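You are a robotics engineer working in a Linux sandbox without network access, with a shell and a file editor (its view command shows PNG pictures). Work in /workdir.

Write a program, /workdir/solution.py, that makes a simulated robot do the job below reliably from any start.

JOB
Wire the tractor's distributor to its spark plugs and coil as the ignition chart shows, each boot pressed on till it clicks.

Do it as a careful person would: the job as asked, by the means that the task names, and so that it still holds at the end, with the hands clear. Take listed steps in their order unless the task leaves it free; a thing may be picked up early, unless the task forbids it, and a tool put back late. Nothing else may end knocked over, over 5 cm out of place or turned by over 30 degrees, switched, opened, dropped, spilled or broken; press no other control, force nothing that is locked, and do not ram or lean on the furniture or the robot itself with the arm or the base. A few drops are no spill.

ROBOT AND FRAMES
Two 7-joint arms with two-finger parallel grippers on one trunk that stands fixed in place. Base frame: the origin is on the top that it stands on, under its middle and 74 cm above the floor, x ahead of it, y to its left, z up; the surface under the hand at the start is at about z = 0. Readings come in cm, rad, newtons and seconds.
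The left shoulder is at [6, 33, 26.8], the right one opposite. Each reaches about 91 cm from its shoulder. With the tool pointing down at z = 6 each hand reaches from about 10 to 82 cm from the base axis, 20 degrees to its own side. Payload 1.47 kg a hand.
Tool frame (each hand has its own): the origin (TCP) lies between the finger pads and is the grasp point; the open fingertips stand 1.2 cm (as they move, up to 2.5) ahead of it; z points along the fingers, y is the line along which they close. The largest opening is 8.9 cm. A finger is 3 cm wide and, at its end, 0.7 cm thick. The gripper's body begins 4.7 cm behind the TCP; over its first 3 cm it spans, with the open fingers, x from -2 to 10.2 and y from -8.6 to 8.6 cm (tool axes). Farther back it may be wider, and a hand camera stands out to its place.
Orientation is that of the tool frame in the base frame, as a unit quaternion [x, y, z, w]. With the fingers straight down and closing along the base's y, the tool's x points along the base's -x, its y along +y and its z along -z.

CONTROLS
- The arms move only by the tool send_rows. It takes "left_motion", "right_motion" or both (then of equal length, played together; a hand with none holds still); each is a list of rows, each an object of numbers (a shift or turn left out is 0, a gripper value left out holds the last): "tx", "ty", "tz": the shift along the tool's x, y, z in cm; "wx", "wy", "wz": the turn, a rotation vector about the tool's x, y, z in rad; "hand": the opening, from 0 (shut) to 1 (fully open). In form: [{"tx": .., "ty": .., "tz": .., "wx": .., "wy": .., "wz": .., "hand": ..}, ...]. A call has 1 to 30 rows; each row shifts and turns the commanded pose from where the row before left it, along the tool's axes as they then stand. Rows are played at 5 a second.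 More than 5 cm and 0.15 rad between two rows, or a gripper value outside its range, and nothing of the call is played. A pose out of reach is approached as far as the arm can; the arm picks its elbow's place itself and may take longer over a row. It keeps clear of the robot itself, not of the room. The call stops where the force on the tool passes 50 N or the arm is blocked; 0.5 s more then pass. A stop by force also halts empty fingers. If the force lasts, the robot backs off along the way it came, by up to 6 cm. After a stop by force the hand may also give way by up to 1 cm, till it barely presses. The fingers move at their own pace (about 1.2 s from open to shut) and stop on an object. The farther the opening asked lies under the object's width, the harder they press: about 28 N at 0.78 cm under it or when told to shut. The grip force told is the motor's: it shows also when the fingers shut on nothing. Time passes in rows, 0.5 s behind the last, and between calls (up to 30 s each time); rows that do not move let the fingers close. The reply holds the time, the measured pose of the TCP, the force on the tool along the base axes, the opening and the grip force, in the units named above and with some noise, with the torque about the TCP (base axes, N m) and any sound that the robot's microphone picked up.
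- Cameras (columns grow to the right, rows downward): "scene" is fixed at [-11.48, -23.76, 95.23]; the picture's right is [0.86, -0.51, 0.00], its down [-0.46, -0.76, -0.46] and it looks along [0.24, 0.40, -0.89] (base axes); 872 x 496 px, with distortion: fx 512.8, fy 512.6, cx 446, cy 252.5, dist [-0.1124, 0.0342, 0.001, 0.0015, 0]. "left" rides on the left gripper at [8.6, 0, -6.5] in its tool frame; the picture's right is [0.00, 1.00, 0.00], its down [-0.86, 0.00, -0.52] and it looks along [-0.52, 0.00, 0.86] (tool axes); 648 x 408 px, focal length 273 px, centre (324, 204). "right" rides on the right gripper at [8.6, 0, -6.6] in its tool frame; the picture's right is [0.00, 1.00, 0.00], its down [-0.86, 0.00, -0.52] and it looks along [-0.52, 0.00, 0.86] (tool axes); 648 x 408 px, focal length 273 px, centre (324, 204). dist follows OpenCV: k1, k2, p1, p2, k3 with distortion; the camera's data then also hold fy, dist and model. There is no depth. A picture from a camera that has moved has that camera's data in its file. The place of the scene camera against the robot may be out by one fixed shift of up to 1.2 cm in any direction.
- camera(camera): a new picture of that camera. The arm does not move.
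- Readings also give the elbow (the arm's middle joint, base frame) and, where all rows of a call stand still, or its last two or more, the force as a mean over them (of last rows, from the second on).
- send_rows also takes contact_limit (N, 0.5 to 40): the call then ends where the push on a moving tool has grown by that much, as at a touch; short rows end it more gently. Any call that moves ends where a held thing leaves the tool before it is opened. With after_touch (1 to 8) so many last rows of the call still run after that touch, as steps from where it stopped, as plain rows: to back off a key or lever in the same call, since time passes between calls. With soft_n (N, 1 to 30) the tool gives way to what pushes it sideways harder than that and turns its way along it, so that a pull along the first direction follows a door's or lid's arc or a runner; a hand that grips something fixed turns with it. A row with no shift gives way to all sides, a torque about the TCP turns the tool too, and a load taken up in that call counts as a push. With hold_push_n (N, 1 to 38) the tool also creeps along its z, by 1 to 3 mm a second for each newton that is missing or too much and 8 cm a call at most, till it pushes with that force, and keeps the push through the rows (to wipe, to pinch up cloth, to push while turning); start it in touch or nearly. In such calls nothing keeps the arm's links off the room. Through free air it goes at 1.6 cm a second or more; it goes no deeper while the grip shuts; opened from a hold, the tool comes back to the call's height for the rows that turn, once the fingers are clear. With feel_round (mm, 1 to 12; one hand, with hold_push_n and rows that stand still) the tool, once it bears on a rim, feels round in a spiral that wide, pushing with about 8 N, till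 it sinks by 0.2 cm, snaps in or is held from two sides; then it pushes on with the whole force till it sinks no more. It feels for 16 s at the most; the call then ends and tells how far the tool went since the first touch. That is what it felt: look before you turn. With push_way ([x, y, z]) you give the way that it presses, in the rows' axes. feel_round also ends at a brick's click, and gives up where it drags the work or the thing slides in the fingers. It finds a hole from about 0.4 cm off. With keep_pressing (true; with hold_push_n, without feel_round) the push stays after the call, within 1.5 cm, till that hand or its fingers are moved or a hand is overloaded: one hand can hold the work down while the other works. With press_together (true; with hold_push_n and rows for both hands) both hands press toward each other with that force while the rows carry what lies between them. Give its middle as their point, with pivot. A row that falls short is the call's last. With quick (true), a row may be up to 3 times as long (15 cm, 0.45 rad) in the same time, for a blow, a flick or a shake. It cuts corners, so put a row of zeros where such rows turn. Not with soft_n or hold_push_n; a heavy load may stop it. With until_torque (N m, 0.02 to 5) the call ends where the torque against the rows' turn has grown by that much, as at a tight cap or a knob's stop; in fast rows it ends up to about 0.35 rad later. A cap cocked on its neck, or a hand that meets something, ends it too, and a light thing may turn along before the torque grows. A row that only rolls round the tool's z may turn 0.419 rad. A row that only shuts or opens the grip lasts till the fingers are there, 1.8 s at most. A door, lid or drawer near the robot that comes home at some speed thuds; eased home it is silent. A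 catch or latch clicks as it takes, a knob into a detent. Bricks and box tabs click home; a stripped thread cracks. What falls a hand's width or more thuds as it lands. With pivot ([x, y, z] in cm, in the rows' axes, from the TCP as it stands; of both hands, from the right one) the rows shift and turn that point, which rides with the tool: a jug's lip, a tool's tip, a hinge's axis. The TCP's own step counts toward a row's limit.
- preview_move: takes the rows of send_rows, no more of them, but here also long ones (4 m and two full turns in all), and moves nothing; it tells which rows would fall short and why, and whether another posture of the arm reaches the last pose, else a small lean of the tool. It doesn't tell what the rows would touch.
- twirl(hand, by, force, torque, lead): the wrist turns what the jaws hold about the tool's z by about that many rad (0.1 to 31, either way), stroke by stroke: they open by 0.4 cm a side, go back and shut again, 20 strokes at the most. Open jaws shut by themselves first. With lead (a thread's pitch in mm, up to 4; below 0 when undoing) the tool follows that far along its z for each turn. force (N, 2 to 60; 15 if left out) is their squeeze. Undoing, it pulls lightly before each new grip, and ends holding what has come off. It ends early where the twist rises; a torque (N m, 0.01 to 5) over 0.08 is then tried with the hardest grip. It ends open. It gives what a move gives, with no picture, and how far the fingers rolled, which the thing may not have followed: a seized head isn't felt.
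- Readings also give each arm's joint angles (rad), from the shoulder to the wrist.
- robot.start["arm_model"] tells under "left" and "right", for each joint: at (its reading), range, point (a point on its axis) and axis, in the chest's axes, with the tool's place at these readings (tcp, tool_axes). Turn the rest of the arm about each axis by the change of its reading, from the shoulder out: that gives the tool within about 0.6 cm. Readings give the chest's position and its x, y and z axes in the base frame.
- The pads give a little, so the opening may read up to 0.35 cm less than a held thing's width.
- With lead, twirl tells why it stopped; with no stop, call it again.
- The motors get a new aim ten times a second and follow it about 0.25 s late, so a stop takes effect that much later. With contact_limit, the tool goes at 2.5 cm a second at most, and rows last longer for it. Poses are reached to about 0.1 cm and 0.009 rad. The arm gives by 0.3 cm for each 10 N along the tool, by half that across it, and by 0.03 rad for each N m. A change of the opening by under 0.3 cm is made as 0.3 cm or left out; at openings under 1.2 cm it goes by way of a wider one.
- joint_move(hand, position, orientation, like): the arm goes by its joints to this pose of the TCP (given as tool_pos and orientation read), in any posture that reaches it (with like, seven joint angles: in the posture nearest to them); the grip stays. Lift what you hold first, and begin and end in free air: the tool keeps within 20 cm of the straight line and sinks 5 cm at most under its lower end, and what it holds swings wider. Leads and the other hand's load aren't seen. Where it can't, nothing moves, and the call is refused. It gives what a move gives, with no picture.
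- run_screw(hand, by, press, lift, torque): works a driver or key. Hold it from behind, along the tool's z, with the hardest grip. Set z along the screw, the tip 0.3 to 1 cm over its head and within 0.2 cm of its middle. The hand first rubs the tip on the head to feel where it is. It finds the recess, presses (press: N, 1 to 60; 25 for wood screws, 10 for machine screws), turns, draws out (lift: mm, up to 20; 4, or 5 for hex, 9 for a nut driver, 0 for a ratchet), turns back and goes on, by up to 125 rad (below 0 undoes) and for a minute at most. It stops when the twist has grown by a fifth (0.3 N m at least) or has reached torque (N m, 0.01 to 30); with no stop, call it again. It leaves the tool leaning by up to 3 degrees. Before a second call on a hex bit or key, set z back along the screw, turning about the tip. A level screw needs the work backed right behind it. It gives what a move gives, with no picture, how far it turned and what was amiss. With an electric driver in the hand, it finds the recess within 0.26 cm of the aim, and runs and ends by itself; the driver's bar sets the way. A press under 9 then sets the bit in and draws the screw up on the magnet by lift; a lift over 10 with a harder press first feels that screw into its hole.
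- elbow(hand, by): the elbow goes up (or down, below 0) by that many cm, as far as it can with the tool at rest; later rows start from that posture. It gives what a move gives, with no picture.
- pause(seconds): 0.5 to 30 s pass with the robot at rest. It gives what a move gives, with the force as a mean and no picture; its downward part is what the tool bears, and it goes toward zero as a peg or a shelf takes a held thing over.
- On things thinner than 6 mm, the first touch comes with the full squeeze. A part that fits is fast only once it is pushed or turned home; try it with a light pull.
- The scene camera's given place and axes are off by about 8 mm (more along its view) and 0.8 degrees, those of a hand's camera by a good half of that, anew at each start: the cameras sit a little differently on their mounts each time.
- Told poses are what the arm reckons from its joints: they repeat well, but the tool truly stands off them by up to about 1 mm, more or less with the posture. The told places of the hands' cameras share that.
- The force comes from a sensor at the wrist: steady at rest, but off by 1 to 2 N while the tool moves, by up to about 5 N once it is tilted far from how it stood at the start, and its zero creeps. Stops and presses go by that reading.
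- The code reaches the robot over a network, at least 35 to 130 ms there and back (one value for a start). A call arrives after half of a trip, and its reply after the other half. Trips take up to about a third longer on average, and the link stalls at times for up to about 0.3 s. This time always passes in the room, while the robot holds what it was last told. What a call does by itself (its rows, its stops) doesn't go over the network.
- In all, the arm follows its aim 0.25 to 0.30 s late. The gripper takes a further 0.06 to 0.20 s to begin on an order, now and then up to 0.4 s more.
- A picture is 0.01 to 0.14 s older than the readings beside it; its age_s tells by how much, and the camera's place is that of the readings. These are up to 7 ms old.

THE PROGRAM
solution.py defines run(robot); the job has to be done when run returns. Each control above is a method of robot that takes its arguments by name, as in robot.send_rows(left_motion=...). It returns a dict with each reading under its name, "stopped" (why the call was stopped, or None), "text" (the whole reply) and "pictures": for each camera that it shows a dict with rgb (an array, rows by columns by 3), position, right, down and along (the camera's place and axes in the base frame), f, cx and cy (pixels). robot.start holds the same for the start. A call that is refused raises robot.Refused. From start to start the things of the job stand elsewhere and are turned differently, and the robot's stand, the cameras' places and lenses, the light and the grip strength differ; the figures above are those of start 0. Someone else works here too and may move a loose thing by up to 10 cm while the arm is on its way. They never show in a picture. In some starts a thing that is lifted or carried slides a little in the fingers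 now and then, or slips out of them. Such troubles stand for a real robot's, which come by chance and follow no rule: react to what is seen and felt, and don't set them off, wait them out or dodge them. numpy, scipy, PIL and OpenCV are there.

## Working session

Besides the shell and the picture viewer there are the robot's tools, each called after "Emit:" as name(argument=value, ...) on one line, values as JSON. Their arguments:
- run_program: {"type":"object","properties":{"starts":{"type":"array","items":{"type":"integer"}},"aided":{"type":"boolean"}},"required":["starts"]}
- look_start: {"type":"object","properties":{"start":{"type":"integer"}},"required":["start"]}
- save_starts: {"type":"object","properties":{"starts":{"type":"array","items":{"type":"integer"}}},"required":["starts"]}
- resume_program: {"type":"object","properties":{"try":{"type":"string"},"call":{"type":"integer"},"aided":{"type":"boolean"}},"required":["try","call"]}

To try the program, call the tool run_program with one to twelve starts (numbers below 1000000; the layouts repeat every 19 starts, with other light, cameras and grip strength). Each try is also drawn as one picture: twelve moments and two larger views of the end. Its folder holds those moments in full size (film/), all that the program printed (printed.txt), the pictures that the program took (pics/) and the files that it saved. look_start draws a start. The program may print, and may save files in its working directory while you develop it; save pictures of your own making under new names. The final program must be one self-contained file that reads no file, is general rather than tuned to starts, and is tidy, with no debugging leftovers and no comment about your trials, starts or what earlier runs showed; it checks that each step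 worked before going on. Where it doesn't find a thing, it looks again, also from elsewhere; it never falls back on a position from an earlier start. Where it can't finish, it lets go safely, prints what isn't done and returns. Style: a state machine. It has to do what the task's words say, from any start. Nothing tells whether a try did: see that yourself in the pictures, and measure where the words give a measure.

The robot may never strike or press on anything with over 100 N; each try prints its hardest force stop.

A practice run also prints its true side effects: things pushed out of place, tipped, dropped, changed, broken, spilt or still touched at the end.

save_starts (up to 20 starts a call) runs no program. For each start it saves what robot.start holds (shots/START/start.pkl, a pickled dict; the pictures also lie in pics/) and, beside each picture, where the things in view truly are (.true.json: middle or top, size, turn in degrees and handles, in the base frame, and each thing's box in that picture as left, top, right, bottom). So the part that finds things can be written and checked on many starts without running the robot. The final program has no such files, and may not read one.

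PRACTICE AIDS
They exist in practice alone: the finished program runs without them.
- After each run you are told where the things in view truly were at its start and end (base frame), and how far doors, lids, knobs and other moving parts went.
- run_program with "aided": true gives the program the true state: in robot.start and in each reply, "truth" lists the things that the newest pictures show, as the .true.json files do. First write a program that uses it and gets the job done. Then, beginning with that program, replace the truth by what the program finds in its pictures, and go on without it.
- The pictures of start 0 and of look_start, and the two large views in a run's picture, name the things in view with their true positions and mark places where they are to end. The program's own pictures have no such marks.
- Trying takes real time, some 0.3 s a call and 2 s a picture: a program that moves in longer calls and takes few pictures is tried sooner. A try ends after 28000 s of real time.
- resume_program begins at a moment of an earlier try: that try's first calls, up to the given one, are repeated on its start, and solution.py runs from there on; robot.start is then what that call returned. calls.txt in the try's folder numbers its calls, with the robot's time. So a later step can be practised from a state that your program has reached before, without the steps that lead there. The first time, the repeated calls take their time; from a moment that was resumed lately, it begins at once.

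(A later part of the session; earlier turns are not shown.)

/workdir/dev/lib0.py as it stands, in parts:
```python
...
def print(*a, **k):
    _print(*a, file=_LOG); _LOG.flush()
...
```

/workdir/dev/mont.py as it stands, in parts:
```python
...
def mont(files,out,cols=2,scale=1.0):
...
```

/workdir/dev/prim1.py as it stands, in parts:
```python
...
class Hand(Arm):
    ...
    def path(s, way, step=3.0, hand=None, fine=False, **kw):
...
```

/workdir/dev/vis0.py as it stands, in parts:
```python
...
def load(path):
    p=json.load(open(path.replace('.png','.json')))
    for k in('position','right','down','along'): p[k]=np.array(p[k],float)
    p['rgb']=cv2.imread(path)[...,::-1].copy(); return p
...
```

```bash
cd /workdir; cat dev/vis0.py dev/ba0.py dev/mont.py dev/mk.sh; cat /tmp/dry.py /tmp/off.py; ls runs/022_start21/pics | head -80; cat runs/022_start21/pics/003*.json; ls shots/0 shots/0/pics
```

```text
import json,cv2,numpy as np
def load(path):
    p=json.load(open(path.replace('.png','.json')))
    for k in('position','right','down','along'): p[k]=np.array(p[k],float)
    p['rgb']=cv2.imread(path)[...,::-1].copy(); return p
def ray(p,u,v):
    if 'dist' in p:
        K=np.array([[p['f'],0,p['cx']],[0,p.get('fy',p['f']),p['cy']],[0,0,1]])
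        x,y=cv2.undistortPoints(np.array([[[u,v]]],float),K,np.array(p['dist'],float))[0,0]
    else: x,y=(u-p['cx'])/p['f'],(v-p['cy'])/p['f']
    r=p['right']*x+p['down']*y+p['along']; return p['position'],r/np.linalg.norm(r)
def tri(rs):
    A=np.zeros((3,3));b=np.zeros(3)
    for o,d in rs:
        M=np.eye(3)-np.outer(d,d);A+=M;b+=M@o
    x=np.linalg.solve(A,b);return x.round(2),[round(float(np.linalg.norm(np.cross(x-o,d))),2) for o,d in rs]
def proj(p,X):
    d=np.asarray(X,float)-p['position']
    z=d@p['along']; return np.stack([p['cx']+p['f']*(d@p['right'])/z,p['cy']+p['f']*(d@p['down'])/z],-1)
import sys,glob; sys.path.insert(0,'dev')
from vis0 import *
from scipy.optimize import least_squares
from scipy.spatial.transform import Rotation as Rot
from scipy import ndimage as ndi
def tips(rgb):
    R,G,B=cv2.split(cv2.GaussianBlur(rgb.astype(np.float32),(0,0),0.6))
    y=np.maximum((G-B)-0.5*np.abs(R-1.3*G),0)
    n=(G-B)/(G+B+30)
    s=cv2.GaussianBlur(y,(0,0),1.0)
    th=s-cv2.morphologyEx(s,cv2.MORPH_OPEN,cv2.getStructuringElement(cv2.MORPH_ELLIPSE,(17,17)))
    pk=(s==cv2.dilate(s,np.ones((7,7))))&(th>10)&(n>0.2)
    out=[]
    for v,u in zip(*np.nonzero(pk)):
        if min(u,v,rgb.shape[1]-1-u,rgb.shape[0]-1-v)<10: continue
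        w=(np.sqrt(y*np.maximum(n,0)))[v-10:v+11,u-10:u+11]
        top=cv2.GaussianBlur(w,(0,0),0.8)[8:13,8:13].max()
        lab,_=ndi.label(w>0.62*top); m=lab==lab[10,10]
        if lab[10,10]==0 or m[0].any() or m[-1].any() or m[:,0].any() or m[:,-1].any(): continue
        ww=np.clip((w/top-0.5)/0.25,0,1)*ndi.binary_dilation(m)
        cv_,cu=ndi.center_of_mass(ww)
        out.append((u-10+cu,v-10+cv_,ww.sum(),th[v,u]))
    return np.array(out).reshape(-1,4)
def corr(p,c):
    M=np.stack([p['right'],p['down'],p['along']],1)
    return p['position']+M@c[:3], M@Rot.from_rotvec(c[3:6]).as_matrix()
def prj(p,c,X):
    o,M=corr(p,c); d=(X-o)@M
    return np.stack([p['cx']+p['f']*d[...,0]/d[...,2],p['cy']+p['f']*d[...,1]/d[...,2]],-1)
X0=np.array([[4.7,22.9,10.8],[9.8,22.9,10.8],[9.8,17.8,10.8],[4.7,17.8,10.8],[7.3,20.3,10.8],[9,3.6,11.5],[20.1,32.8,11],[20.1,24.3,11],[20.1,15.7,11],[20.1,7.1,11]])
def ba(pics):
    det=[tips(p['rgb']) for p in pics]; c=np.zeros(6); X=X0.copy()
    for gate in (14,8,4,3):
        obs=[]
        for i,p in enumerate(pics):
            uv=prj(p,c,X)
            if not len(det[i]): continue
            D=np.linalg.norm(uv[:,None]-det[i][None,:,:2],axis=2)
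            for k in range(len(X)):
                j=D[k].argmin()
                if D[k,j]<gate and D[:,j].argmin()==k: obs.append((i,k,*det[i][j,:2]))
        obs=np.array(obs)
        def res(z):
            c=z[:6];X=z[6:].reshape(-1,3);r=[]
            for i,p in enumerate(pics):
                o=obs[obs[:,0]==i]
                r.append((prj(p,c,X[o[:,1].astype(int)])-o[:,2:]).ravel())
            return np.concatenate(r+[c[:3]/0.8,c[3:]/0.016,(X-X0).ravel()/10])
        s=least_squares(res,np.r_[c,X.ravel()],loss='soft_l1',f_scale=0.7); c=s.x[:6];X=s.x[6:].reshape(-1,3)
    r=s.fun[:2*len(obs)].reshape(-1,2)
    print(' n',len(obs),'rms %.2f'%np.sqrt((r**2).mean()),'c',c[:3].round(2),np.degrees(c[3:]).round(2),'sd',(np.sqrt(np.diag(np.linalg.inv(s.jac.T@s.jac)))[:9]*0.5).round(3))
    print('  per-view mean',[r[obs[:,0]==i].mean(0).round(1).tolist() for i in range(len(pics)) if (obs[:,0]==i).any()])
    print('  ',X.round(2).tolist()); return c,X
if __name__=='__main__':
  for s in (0,9,16):
    for side in ('right','left'):
        pics=[load(f) for f in sorted(glob.glob(f'runs/006_start{s}/pics/*{side}.png'))]
        pics=pics[1:8] if side=='right' else pics[3:]
        print(s,side); ba(pics)
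import sys,cv2,numpy as np,os
def mont(files,out,cols=2,scale=1.0):
    ims=[]
    for f in files:
        im=cv2.imread(f) if isinstance(f,str) else f
        im=cv2.resize(im,None,fx=scale,fy=scale,interpolation=cv2.INTER_CUBIC if scale>1 else cv2.INTER_AREA)
        if isinstance(f,str): cv2.putText(im,os.path.basename(f)[:-4],(5,18),0,0.6,(0,255,255),2)
        ims.append(im)
    h=max(i.shape[0] for i in ims);w=max(i.shape[1] for i in ims)
    ims=[np.pad(i,((0,h-i.shape[0]),(0,w-i.shape[1]),(0,0))) for i in ims]
    while len(ims)%cols: ims.append(np.zeros_like(ims[0]))
    cv2.imwrite(out,np.vstack([np.hstack(ims[i:i+cols]) for i in range(0,len(ims),cols)]))
if __name__=='__main__':
    mont(sys.argv[4:],sys.argv[1],int(sys.argv[2]),float(sys.argv[3]))
cat dev/lib0.py dev/kin.py dev/chain.py dev/prim1.py dev/plan.py dev/$1.py > solution.py
import sys,pickle,numpy as np
from scipy.spatial.transform import Rotation as Rot
src=open('solution.py').read()
exec(src.replace("_LOG = open('log.txt', 'w')","import sys; _LOG=sys.stdout"))
class Fake:
    class Refused(Exception): pass
    start=pickle.load(open('shots/2/start.pkl','rb'))
def hop(s,q,pose=None):
    s.rep=dict(s.rep); s.rep[s.side+'_joint angles']=q; s.cp,s.cR=[x[0] for x in s.C.frames(q)[3:]]
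H2.hop=hop; H2.send=H2.show=lambda *a,**k:None
def f1(H,xy,psi0,tilt,name,psi,mid):
    print(name); H.prepare([(*xy, 12, psi0, tilt), (*xy, 0.8, psi0, tilt), (*xy, 3.8, psi0, tilt)] + mid+[T(name, 4, psi, tilt),T(name, 0, psi, tilt)])
def f2(H,xy,psi0,toward,tilt,name,psi,mid):
    print(name); p = 12 if toward else -12
    H.prepare([(*xy, 12, psi0, tilt), (*xy, 1, psi0, tilt + p), (*xy, 6, psi0, tilt)] + mid+[T(name, 4.5, psi, tilt),T(name, 0, psi, tilt)])
def guard(f):
    def g(*a):
        try: f(*a)
        except Short: print('SHORT')
    return g
first,second=guard(f1),guard(f2)
run2(Fake)
exec(open('dev/lib0.py').read().split('_LOG')[0])
for f in ('kin','chain','prim1','plan'): exec(open(f'dev/{f}.py').read())
np.set_printoptions(precision=2,suppress=True,linewidth=170)
st0=pickle.load(open('shots/2/start.pkl','rb')); CL=Chain(st0,'left'); CR=Chain(st0,'right')
000_left.json
000_left.png
000_right.json
000_right.png
000_scene.json
000_scene.png
008_right.json
008_right.png
013_right.json
013_right.png
019_right.json
019_right.png
035_right.json
035_right.png
043_right.json
043_right.png
050_right.json
050_right.png
075_left.json
075_left.png
079_left.json
079_left.png
086_left.json
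086_left.png
105_left.json
105_left.png
113_left.json
113_left.png
119_left.json
119_left.png
144_left.json
144_left.png
148_left.json
148_left.png
154_left.json
154_left.png
171_left.json
171_left.png
179_left.json
179_left.png
187_left.json
187_left.png
209_left.json
209_left.png
213_left.json
213_left.png
220_left.json
220_left.png
238_left.json
238_left.png
246_left.json
246_left.png
254_left.json
254_left.png
274_right.json
274_right.png
279_right.json
279_right.png
285_right.json
285_right.png
301_right.json
301_right.png
309_right.json
309_right.png
314_right.json
314_right.png
shots/0:
pics
start.pkl

shots/0/pics:
000_left.json
000_left.png
000_left.true.json
000_right.json
000_right.png
000_right.true.json
000_scene.json
000_scene.png
000_scene.true.jsoncat: 'runs/022_start21/pics/003*.json': No such file or directory
```

View /workdir/start0/pics/000_scene.png

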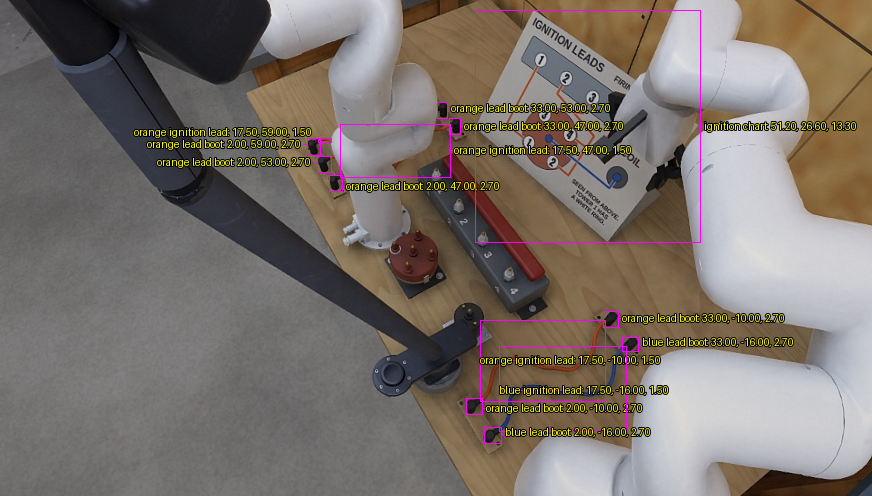

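View /workdir/start0/pics/000_right.png

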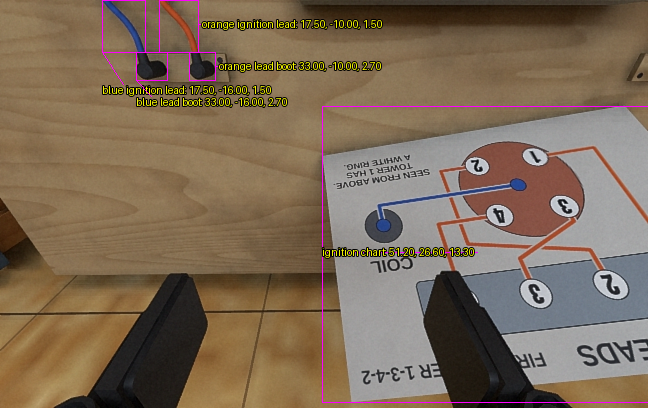

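View /workdir/start0/pics/000_left.png

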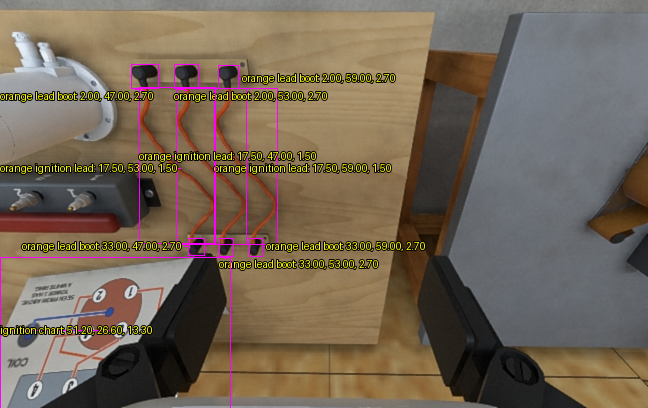

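```bash
cd /workdir; cat runs/022_start21/pics/008_right.json; echo; grep -E "inhand|PUSH|parked" runs/022_start21/log.txt | cut -c1-110; python3 - <<'E'
import cv2,glob,sys
sys.path.insert(0,'dev')
from mont import mont
fs=sorted(glob.glob('runs/022_start21/pics/*.png'))[3:]
ims=[]
for f in fs:
    im=cv2.imread(f)[130:330,264:384].copy(); im=(255*(im/255.)**0.7).astype('uint8'); cv2.putText(im,f.split('/')[-1][:5],(2,12),0,0.4,(0,255,255),1); ims.append(im)
mont(ims[:18],'v/a.png',6,2.0)
E
```

```text
{"position": [-7.17, -10.06, 15.23], "right": [-0.0039, 1.0, -0.0026], "down": [0.8557, 0.0046, 0.5175], "along": [0.5175, -0.0002, -0.8557], "f": 273.4, "cx": 324.0, "cy": 204.0, "age_s": 0.035}
  inhand [-0.52 -0.03  0.79] yaw 0 tilt 1
  inhand [-0.46 -0.05  0.79] yaw 0 tilt 1
  PUSH P4 OK [(1.1, 4.6, ''), (0.76, 4.5, ''), (0.59, 6.7, ''), (0.49, 13.4, ''), (0.23, 13.7, ''), (0.03, 16.
  parked ([33.2, -10.2, 2.9], 175.0, 13)
  inhand [ 0.58 -0.02  0.79] yaw 180 tilt 3
  inhand [ 0.53 -0.01  0.79] yaw 181 tilt 3
  PUSH T4 OK [(1.28, 7.4, ''), (1.19, 11.7, ''), (0.72, 9.0, ''), (0.71, 13.9, ''), (0.64, 18.5, ''), (0.58, 2
  inhand [-0.38 -0.03  1.17] yaw 1 tilt 12
  inhand [-0.37  0.06  1.18] yaw 1 tilt 13
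  PUSH P3 OK [(1.35, 13.0, ''), (0.94, 10.1, ''), (0.91, 17.9, ''), (0.84, 25.2, ''), (0.79, 31.0, ''), (0.19,
  parked ([33.3, 46.5, 2.7], -98.0, 6)
  inhand [-0.48 -0.02  0.73] yaw 0 tilt 7
  inhand [-0.47 -0.02  0.78] yaw 1 tilt 7
  PUSH T3 OK [(1.24, 6.6, ''), (0.84, 4.1, ''), (0.74, 11.0, ''), (0.68, 17.9, ''), (0.66, 27.4, ''), (0.63, 3
  inhand [-0.52  0.03  0.74] yaw 4 tilt 1
  inhand [-0.49  0.06  0.81] yaw 3 tilt 1
  PUSH P2 OK [(1.16, 5.8, ''), (0.85, 5.5, ''), (0.65, 9.0, ''), (0.57, 15.3, ''), (0.49, 21.4, ''), (0.4, 28.
  parked ([33.2, 52.9, 2.9], -116.0, 13)
  inhand [0.56 0.04 0.62] yaw 180 tilt 6
  inhand [ 0.47 -0.01  0.57] yaw 180 tilt 6
  PUSH T2 OK [(1.11, 5.7, ''), (1.02, 10.1, ''), (0.87, 13.5, ''), (0.46, 13.0, ''), (0.4, 20.2, ''), (0.32, 2
  inhand [-0.52  0.06  1.21] yaw 1 tilt 8
  inhand [-0.4   0.03  1.26] yaw 1 tilt 11
  PUSH P1 FAILED [(1.49, 15.0, ''), (1.1, 14.5, ''), (1.07, 21.7, ''), (1.01, 27.7, ''), (0.93, 34.9, ''), (0.
  parked ([33.1, 58.9, 2.8], -130.0, 13)
  inhand [-0.5  -0.02  0.77] yaw 1 tilt 5
  inhand [-0.47 -0.01  0.71] yaw 1 tilt 7
  PUSH T1 OK [(1.13, 8.8, ''), (0.78, 5.1, ''), (0.62, 11.0, ''), (0.54, 17.6, ''), (0.47, 23.9, ''), (0.03, 1
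  inhand [-0.58 -0.1   0.76] yaw 1 tilt 1
  inhand [-0.56  0.    0.76] yaw 0 tilt 1
  PUSH CO OK [(1.17, 6.1, ''), (0.82, 5.9, ''), (0.65, 9.2, ''), (0.58, 14.2, ''), (0.48, 20.3, ''), (0.41, 25
  parked ([33.3, -16.0, 2.9], 143.0, 14)
  inhand [ 0.36 -0.06  1.91] yaw 183 tilt 2
  inhand [0.36 0.02 1.87] yaw 183 tilt 2
  PUSH TC FAILED [(1.69, 16.6, ''), (1.67, 22.8, ''), (1.63, 27.2, ''), (1.57, 32.2, ''), (1.21, 30.3, ''), (1
```

View /workdir/v/a.png

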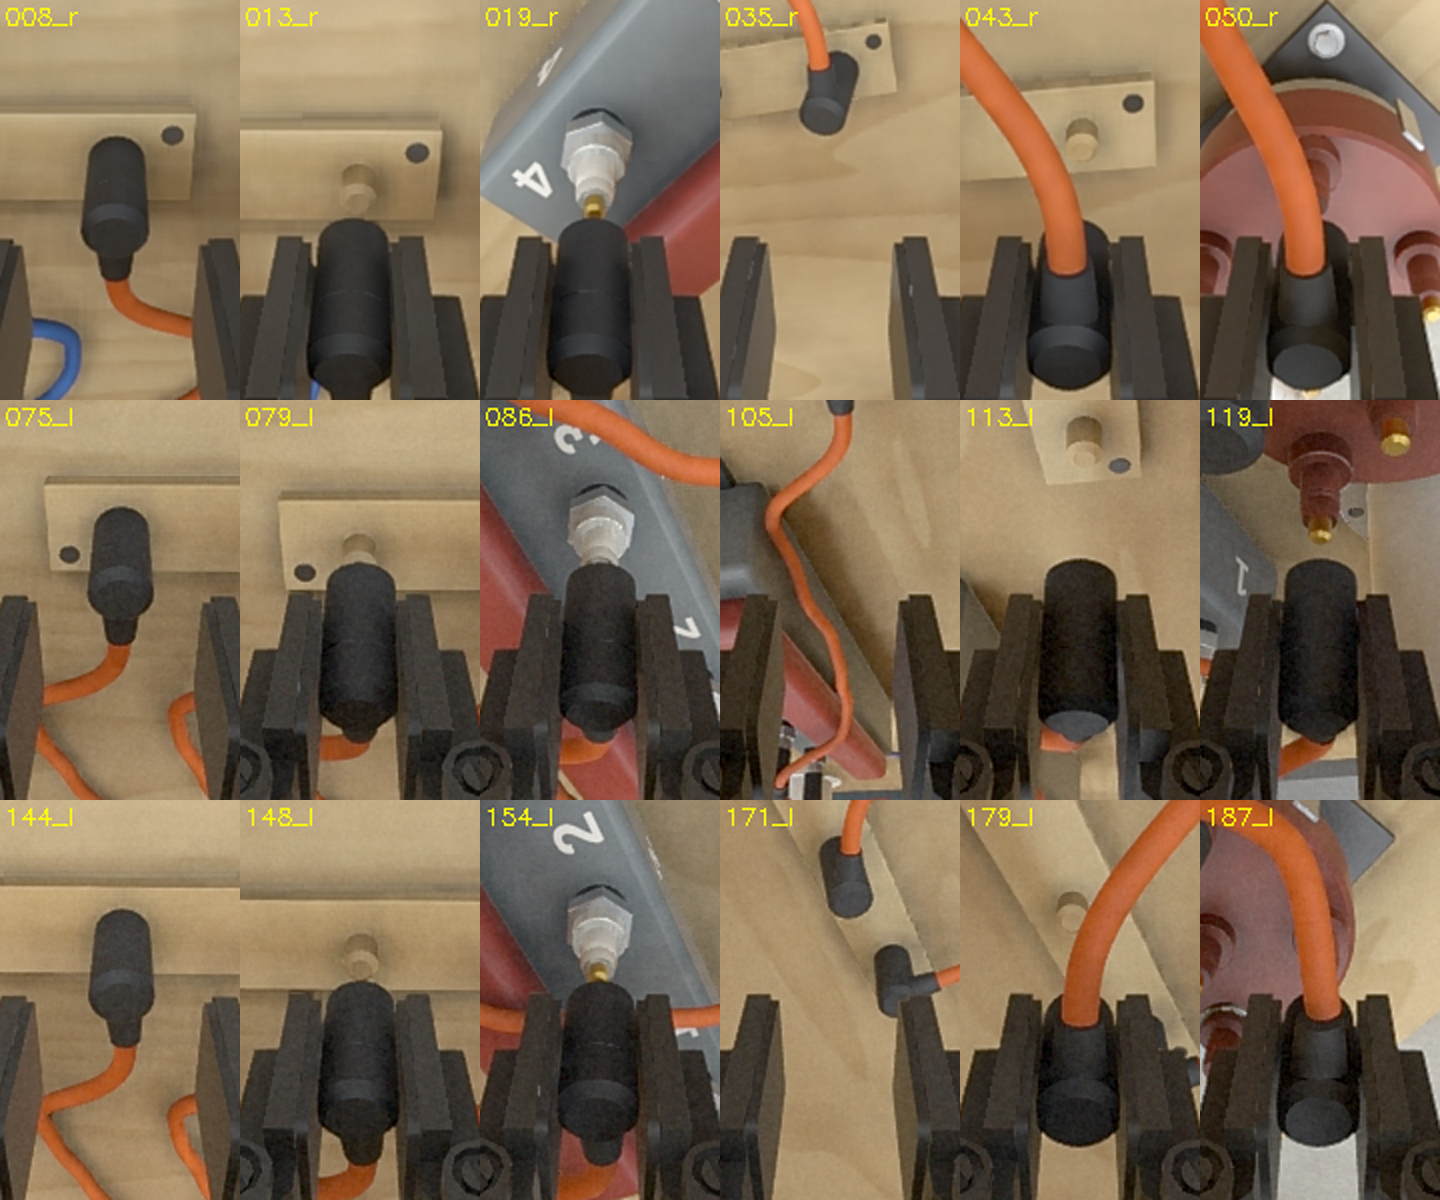

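```bash
cd /workdir; python3 - <<'E'
import pickle
for s in range(19):
    d=pickle.load(open(f'shots/{s}/start.pkl','rb'))
    print(s,[(k,p['rgb'].shape[:2],p['f'],p['cx'],p['cy'],'dist' in p) for k,p in d['pictures'].items() if k!='scene'], d['left_tool_pos'],d['right_tool_pos'],d['chest position'])
print(d.keys()); print(d['arm_model']['left']['range'],d['arm_model']['right']['range'])
E
python3 dev/mont.py v/a.png 5 0.42 shots/{0,1,2,3,4,5,6,7,8,9,10,11,12,13,14,15,16,17,18}/pics/000_left.png
```

```text
0 [('right', (408, 648), 273.4, 324.0, 204.0, False), ('left', (408, 648), 273.4, 324.0, 204.0, False)] [6.85, 73.04, 38.13] [39.0, 3.77, 32.95] [-0.01, 0.01, 26.8]
1 [('right', (408, 648), 273.4, 324.0, 204.0, False), ('left', (408, 648), 273.4, 324.0, 204.0, False)] [6.79, 73.02, 28.75] [38.6, 6.61, 34.41] [-0.01, 0.0, 26.8]
2 [('right', (408, 648), 273.4, 324.0, 204.0, False), ('left', (408, 648), 273.4, 324.0, 204.0, False)] [6.88, 73.05, 35.42] [38.73, 6.02, 28.92] [0.01, -0.01, 26.8]
3 [('right', (408, 648), 273.4, 324.0, 204.0, False), ('left', (408, 648), 273.4, 324.0, 204.0, False)] [6.81, 73.01, 32.55] [46.21, 2.61, 30.59] [-0.0, -0.0, 26.8]
4 [('right', (408, 648), 273.4, 324.0, 204.0, False), ('left', (408, 648), 273.4, 324.0, 204.0, False)] [6.85, 73.05, 34.05] [38.79, 5.44, 29.61] [-0.02, 0.0, 26.8]
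5 [('right', (408, 648), 273.4, 324.0, 204.0, False), ('left', (408, 648), 273.4, 324.0, 204.0, False)] [6.89, 73.03, 39.08] [38.77, 5.86, 32.95] [-0.01, 0.0, 26.82]
6 [('right', (408, 648), 273.4, 324.0, 204.0, False), ('left', (408, 648), 273.4, 324.0, 204.0, False)] [6.86, 73.05, 33.11] [46.21, 2.23, 32.75] [-0.0, -0.01, 26.79]
7 [('right', (408, 648), 273.4, 324.0, 204.0, False), ('left', (408, 648), 273.4, 324.0, 204.0, False)] [6.88, 73.05, 34.37] [38.83, 4.82, 32.6] [-0.02, -0.01, 26.8]
8 [('right', (408, 648), 273.4, 324.0, 204.0, False), ('left', (408, 648), 273.4, 324.0, 204.0, False)] [36.6, 42.37, 35.64] [38.94, 4.3, 33.41] [0.0, -0.01, 26.8]
9 [('right', (408, 648), 273.4, 324.0, 204.0, False), ('left', (408, 648), 273.4, 324.0, 204.0, False)] [6.83, 73.05, 29.35] [38.96, 3.15, 28.1] [-0.01, 0.0, 26.8]
10 [('right', (408, 648), 273.4, 324.0, 204.0, False), ('left', (408, 648), 273.4, 324.0, 204.0, False)] [6.84, 73.05, 29.72] [31.58, 5.38, 36.99] [-0.01, -0.02, 26.8]
11 [('right', (408, 648), 273.4, 324.0, 204.0, False), ('left', (408, 648), 273.4, 324.0, 204.0, False)] [6.85, 73.06, 32.38] [38.46, 7.51, 34.13] [0.01, 0.01, 26.8]
12 [('right', (408, 648), 273.4, 324.0, 204.0, False), ('left', (408, 648), 273.4, 324.0, 204.0, False)] [6.85, 73.05, 35.35] [38.47, 7.35, 34.59] [0.01, 0.0, 26.8]
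13 [('right', (408, 648), 273.4, 324.0, 204.0, False), ('left', (408, 648), 273.4, 324.0, 204.0, False)] [6.81, 73.04, 38.25] [38.45, 7.23, 34.74] [0.0, 0.01, 26.82]
14 [('right', (408, 648), 273.4, 324.0, 204.0, False), ('left', (408, 648), 273.4, 324.0, 204.0, False)] [6.84, 73.05, 32.74] [38.51, 7.08, 38.38] [-0.01, 0.0, 26.8]
15 [('right', (408, 648), 273.4, 324.0, 204.0, False), ('left', (408, 648), 273.4, 324.0, 204.0, False)] [6.82, 73.05, 31.78] [45.4, 8.78, 29.93] [-0.01, 0.0, 26.81]
16 [('right', (408, 648), 273.4, 324.0, 204.0, False), ('left', (408, 648), 273.4, 324.0, 204.0, False)] [6.84, 73.05, 35.81] [39.15, 0.3, 38.34] [0.02, 0.0, 26.8]
17 [('right', (408, 648), 273.4, 324.0, 204.0, False), ('left', (408, 648), 273.4, 324.0, 204.0, False)] [6.87, 73.05, 32.88] [39.03, 2.85, 38.43] [0.0, -0.0, 26.81]
18 [('right', (408, 648), 273.4, 324.0, 204.0, False), ('left', (408, 648), 273.4, 324.0, 204.0, False)] [6.93, 73.06, 29.16] [46.26, 1.08, 32.93] [0.0, -0.01, 26.79]
dict_keys(['stopped', 'text', 'time', 'left_tool_pos', 'left_orientation', 'left_wrist_force', 'left_wrist_torque', 'left_width', 'left_gripper_force', 'left_joint angles', 'left_elbow', 'right_tool_pos', 'right_orientation', 'right_wrist_force', 'right_wrist_torque', 'right_width', 'right_gripper_force', 'right_joint angles', 'right_elbow', 'chest position', 'chest axes', 'pictures', 'arm_model'])
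[[-3.05433, 3.05433], [-2.02458, 2.05949], [-3.05433, 3.05433], [-0.05236, 3.15905], [-3.05433, 3.05433], [-1.65806, 3.10669], [-3.05433, 3.05433]] [[-3.05433, 3.05433], [-2.02458, 2.05949], [-3.05433, 3.05433], [-0.05236, 3.15905], [-3.05433, 3.05433], [-1.65806, 3.10669], [-3.05433, 3.05433]]
```

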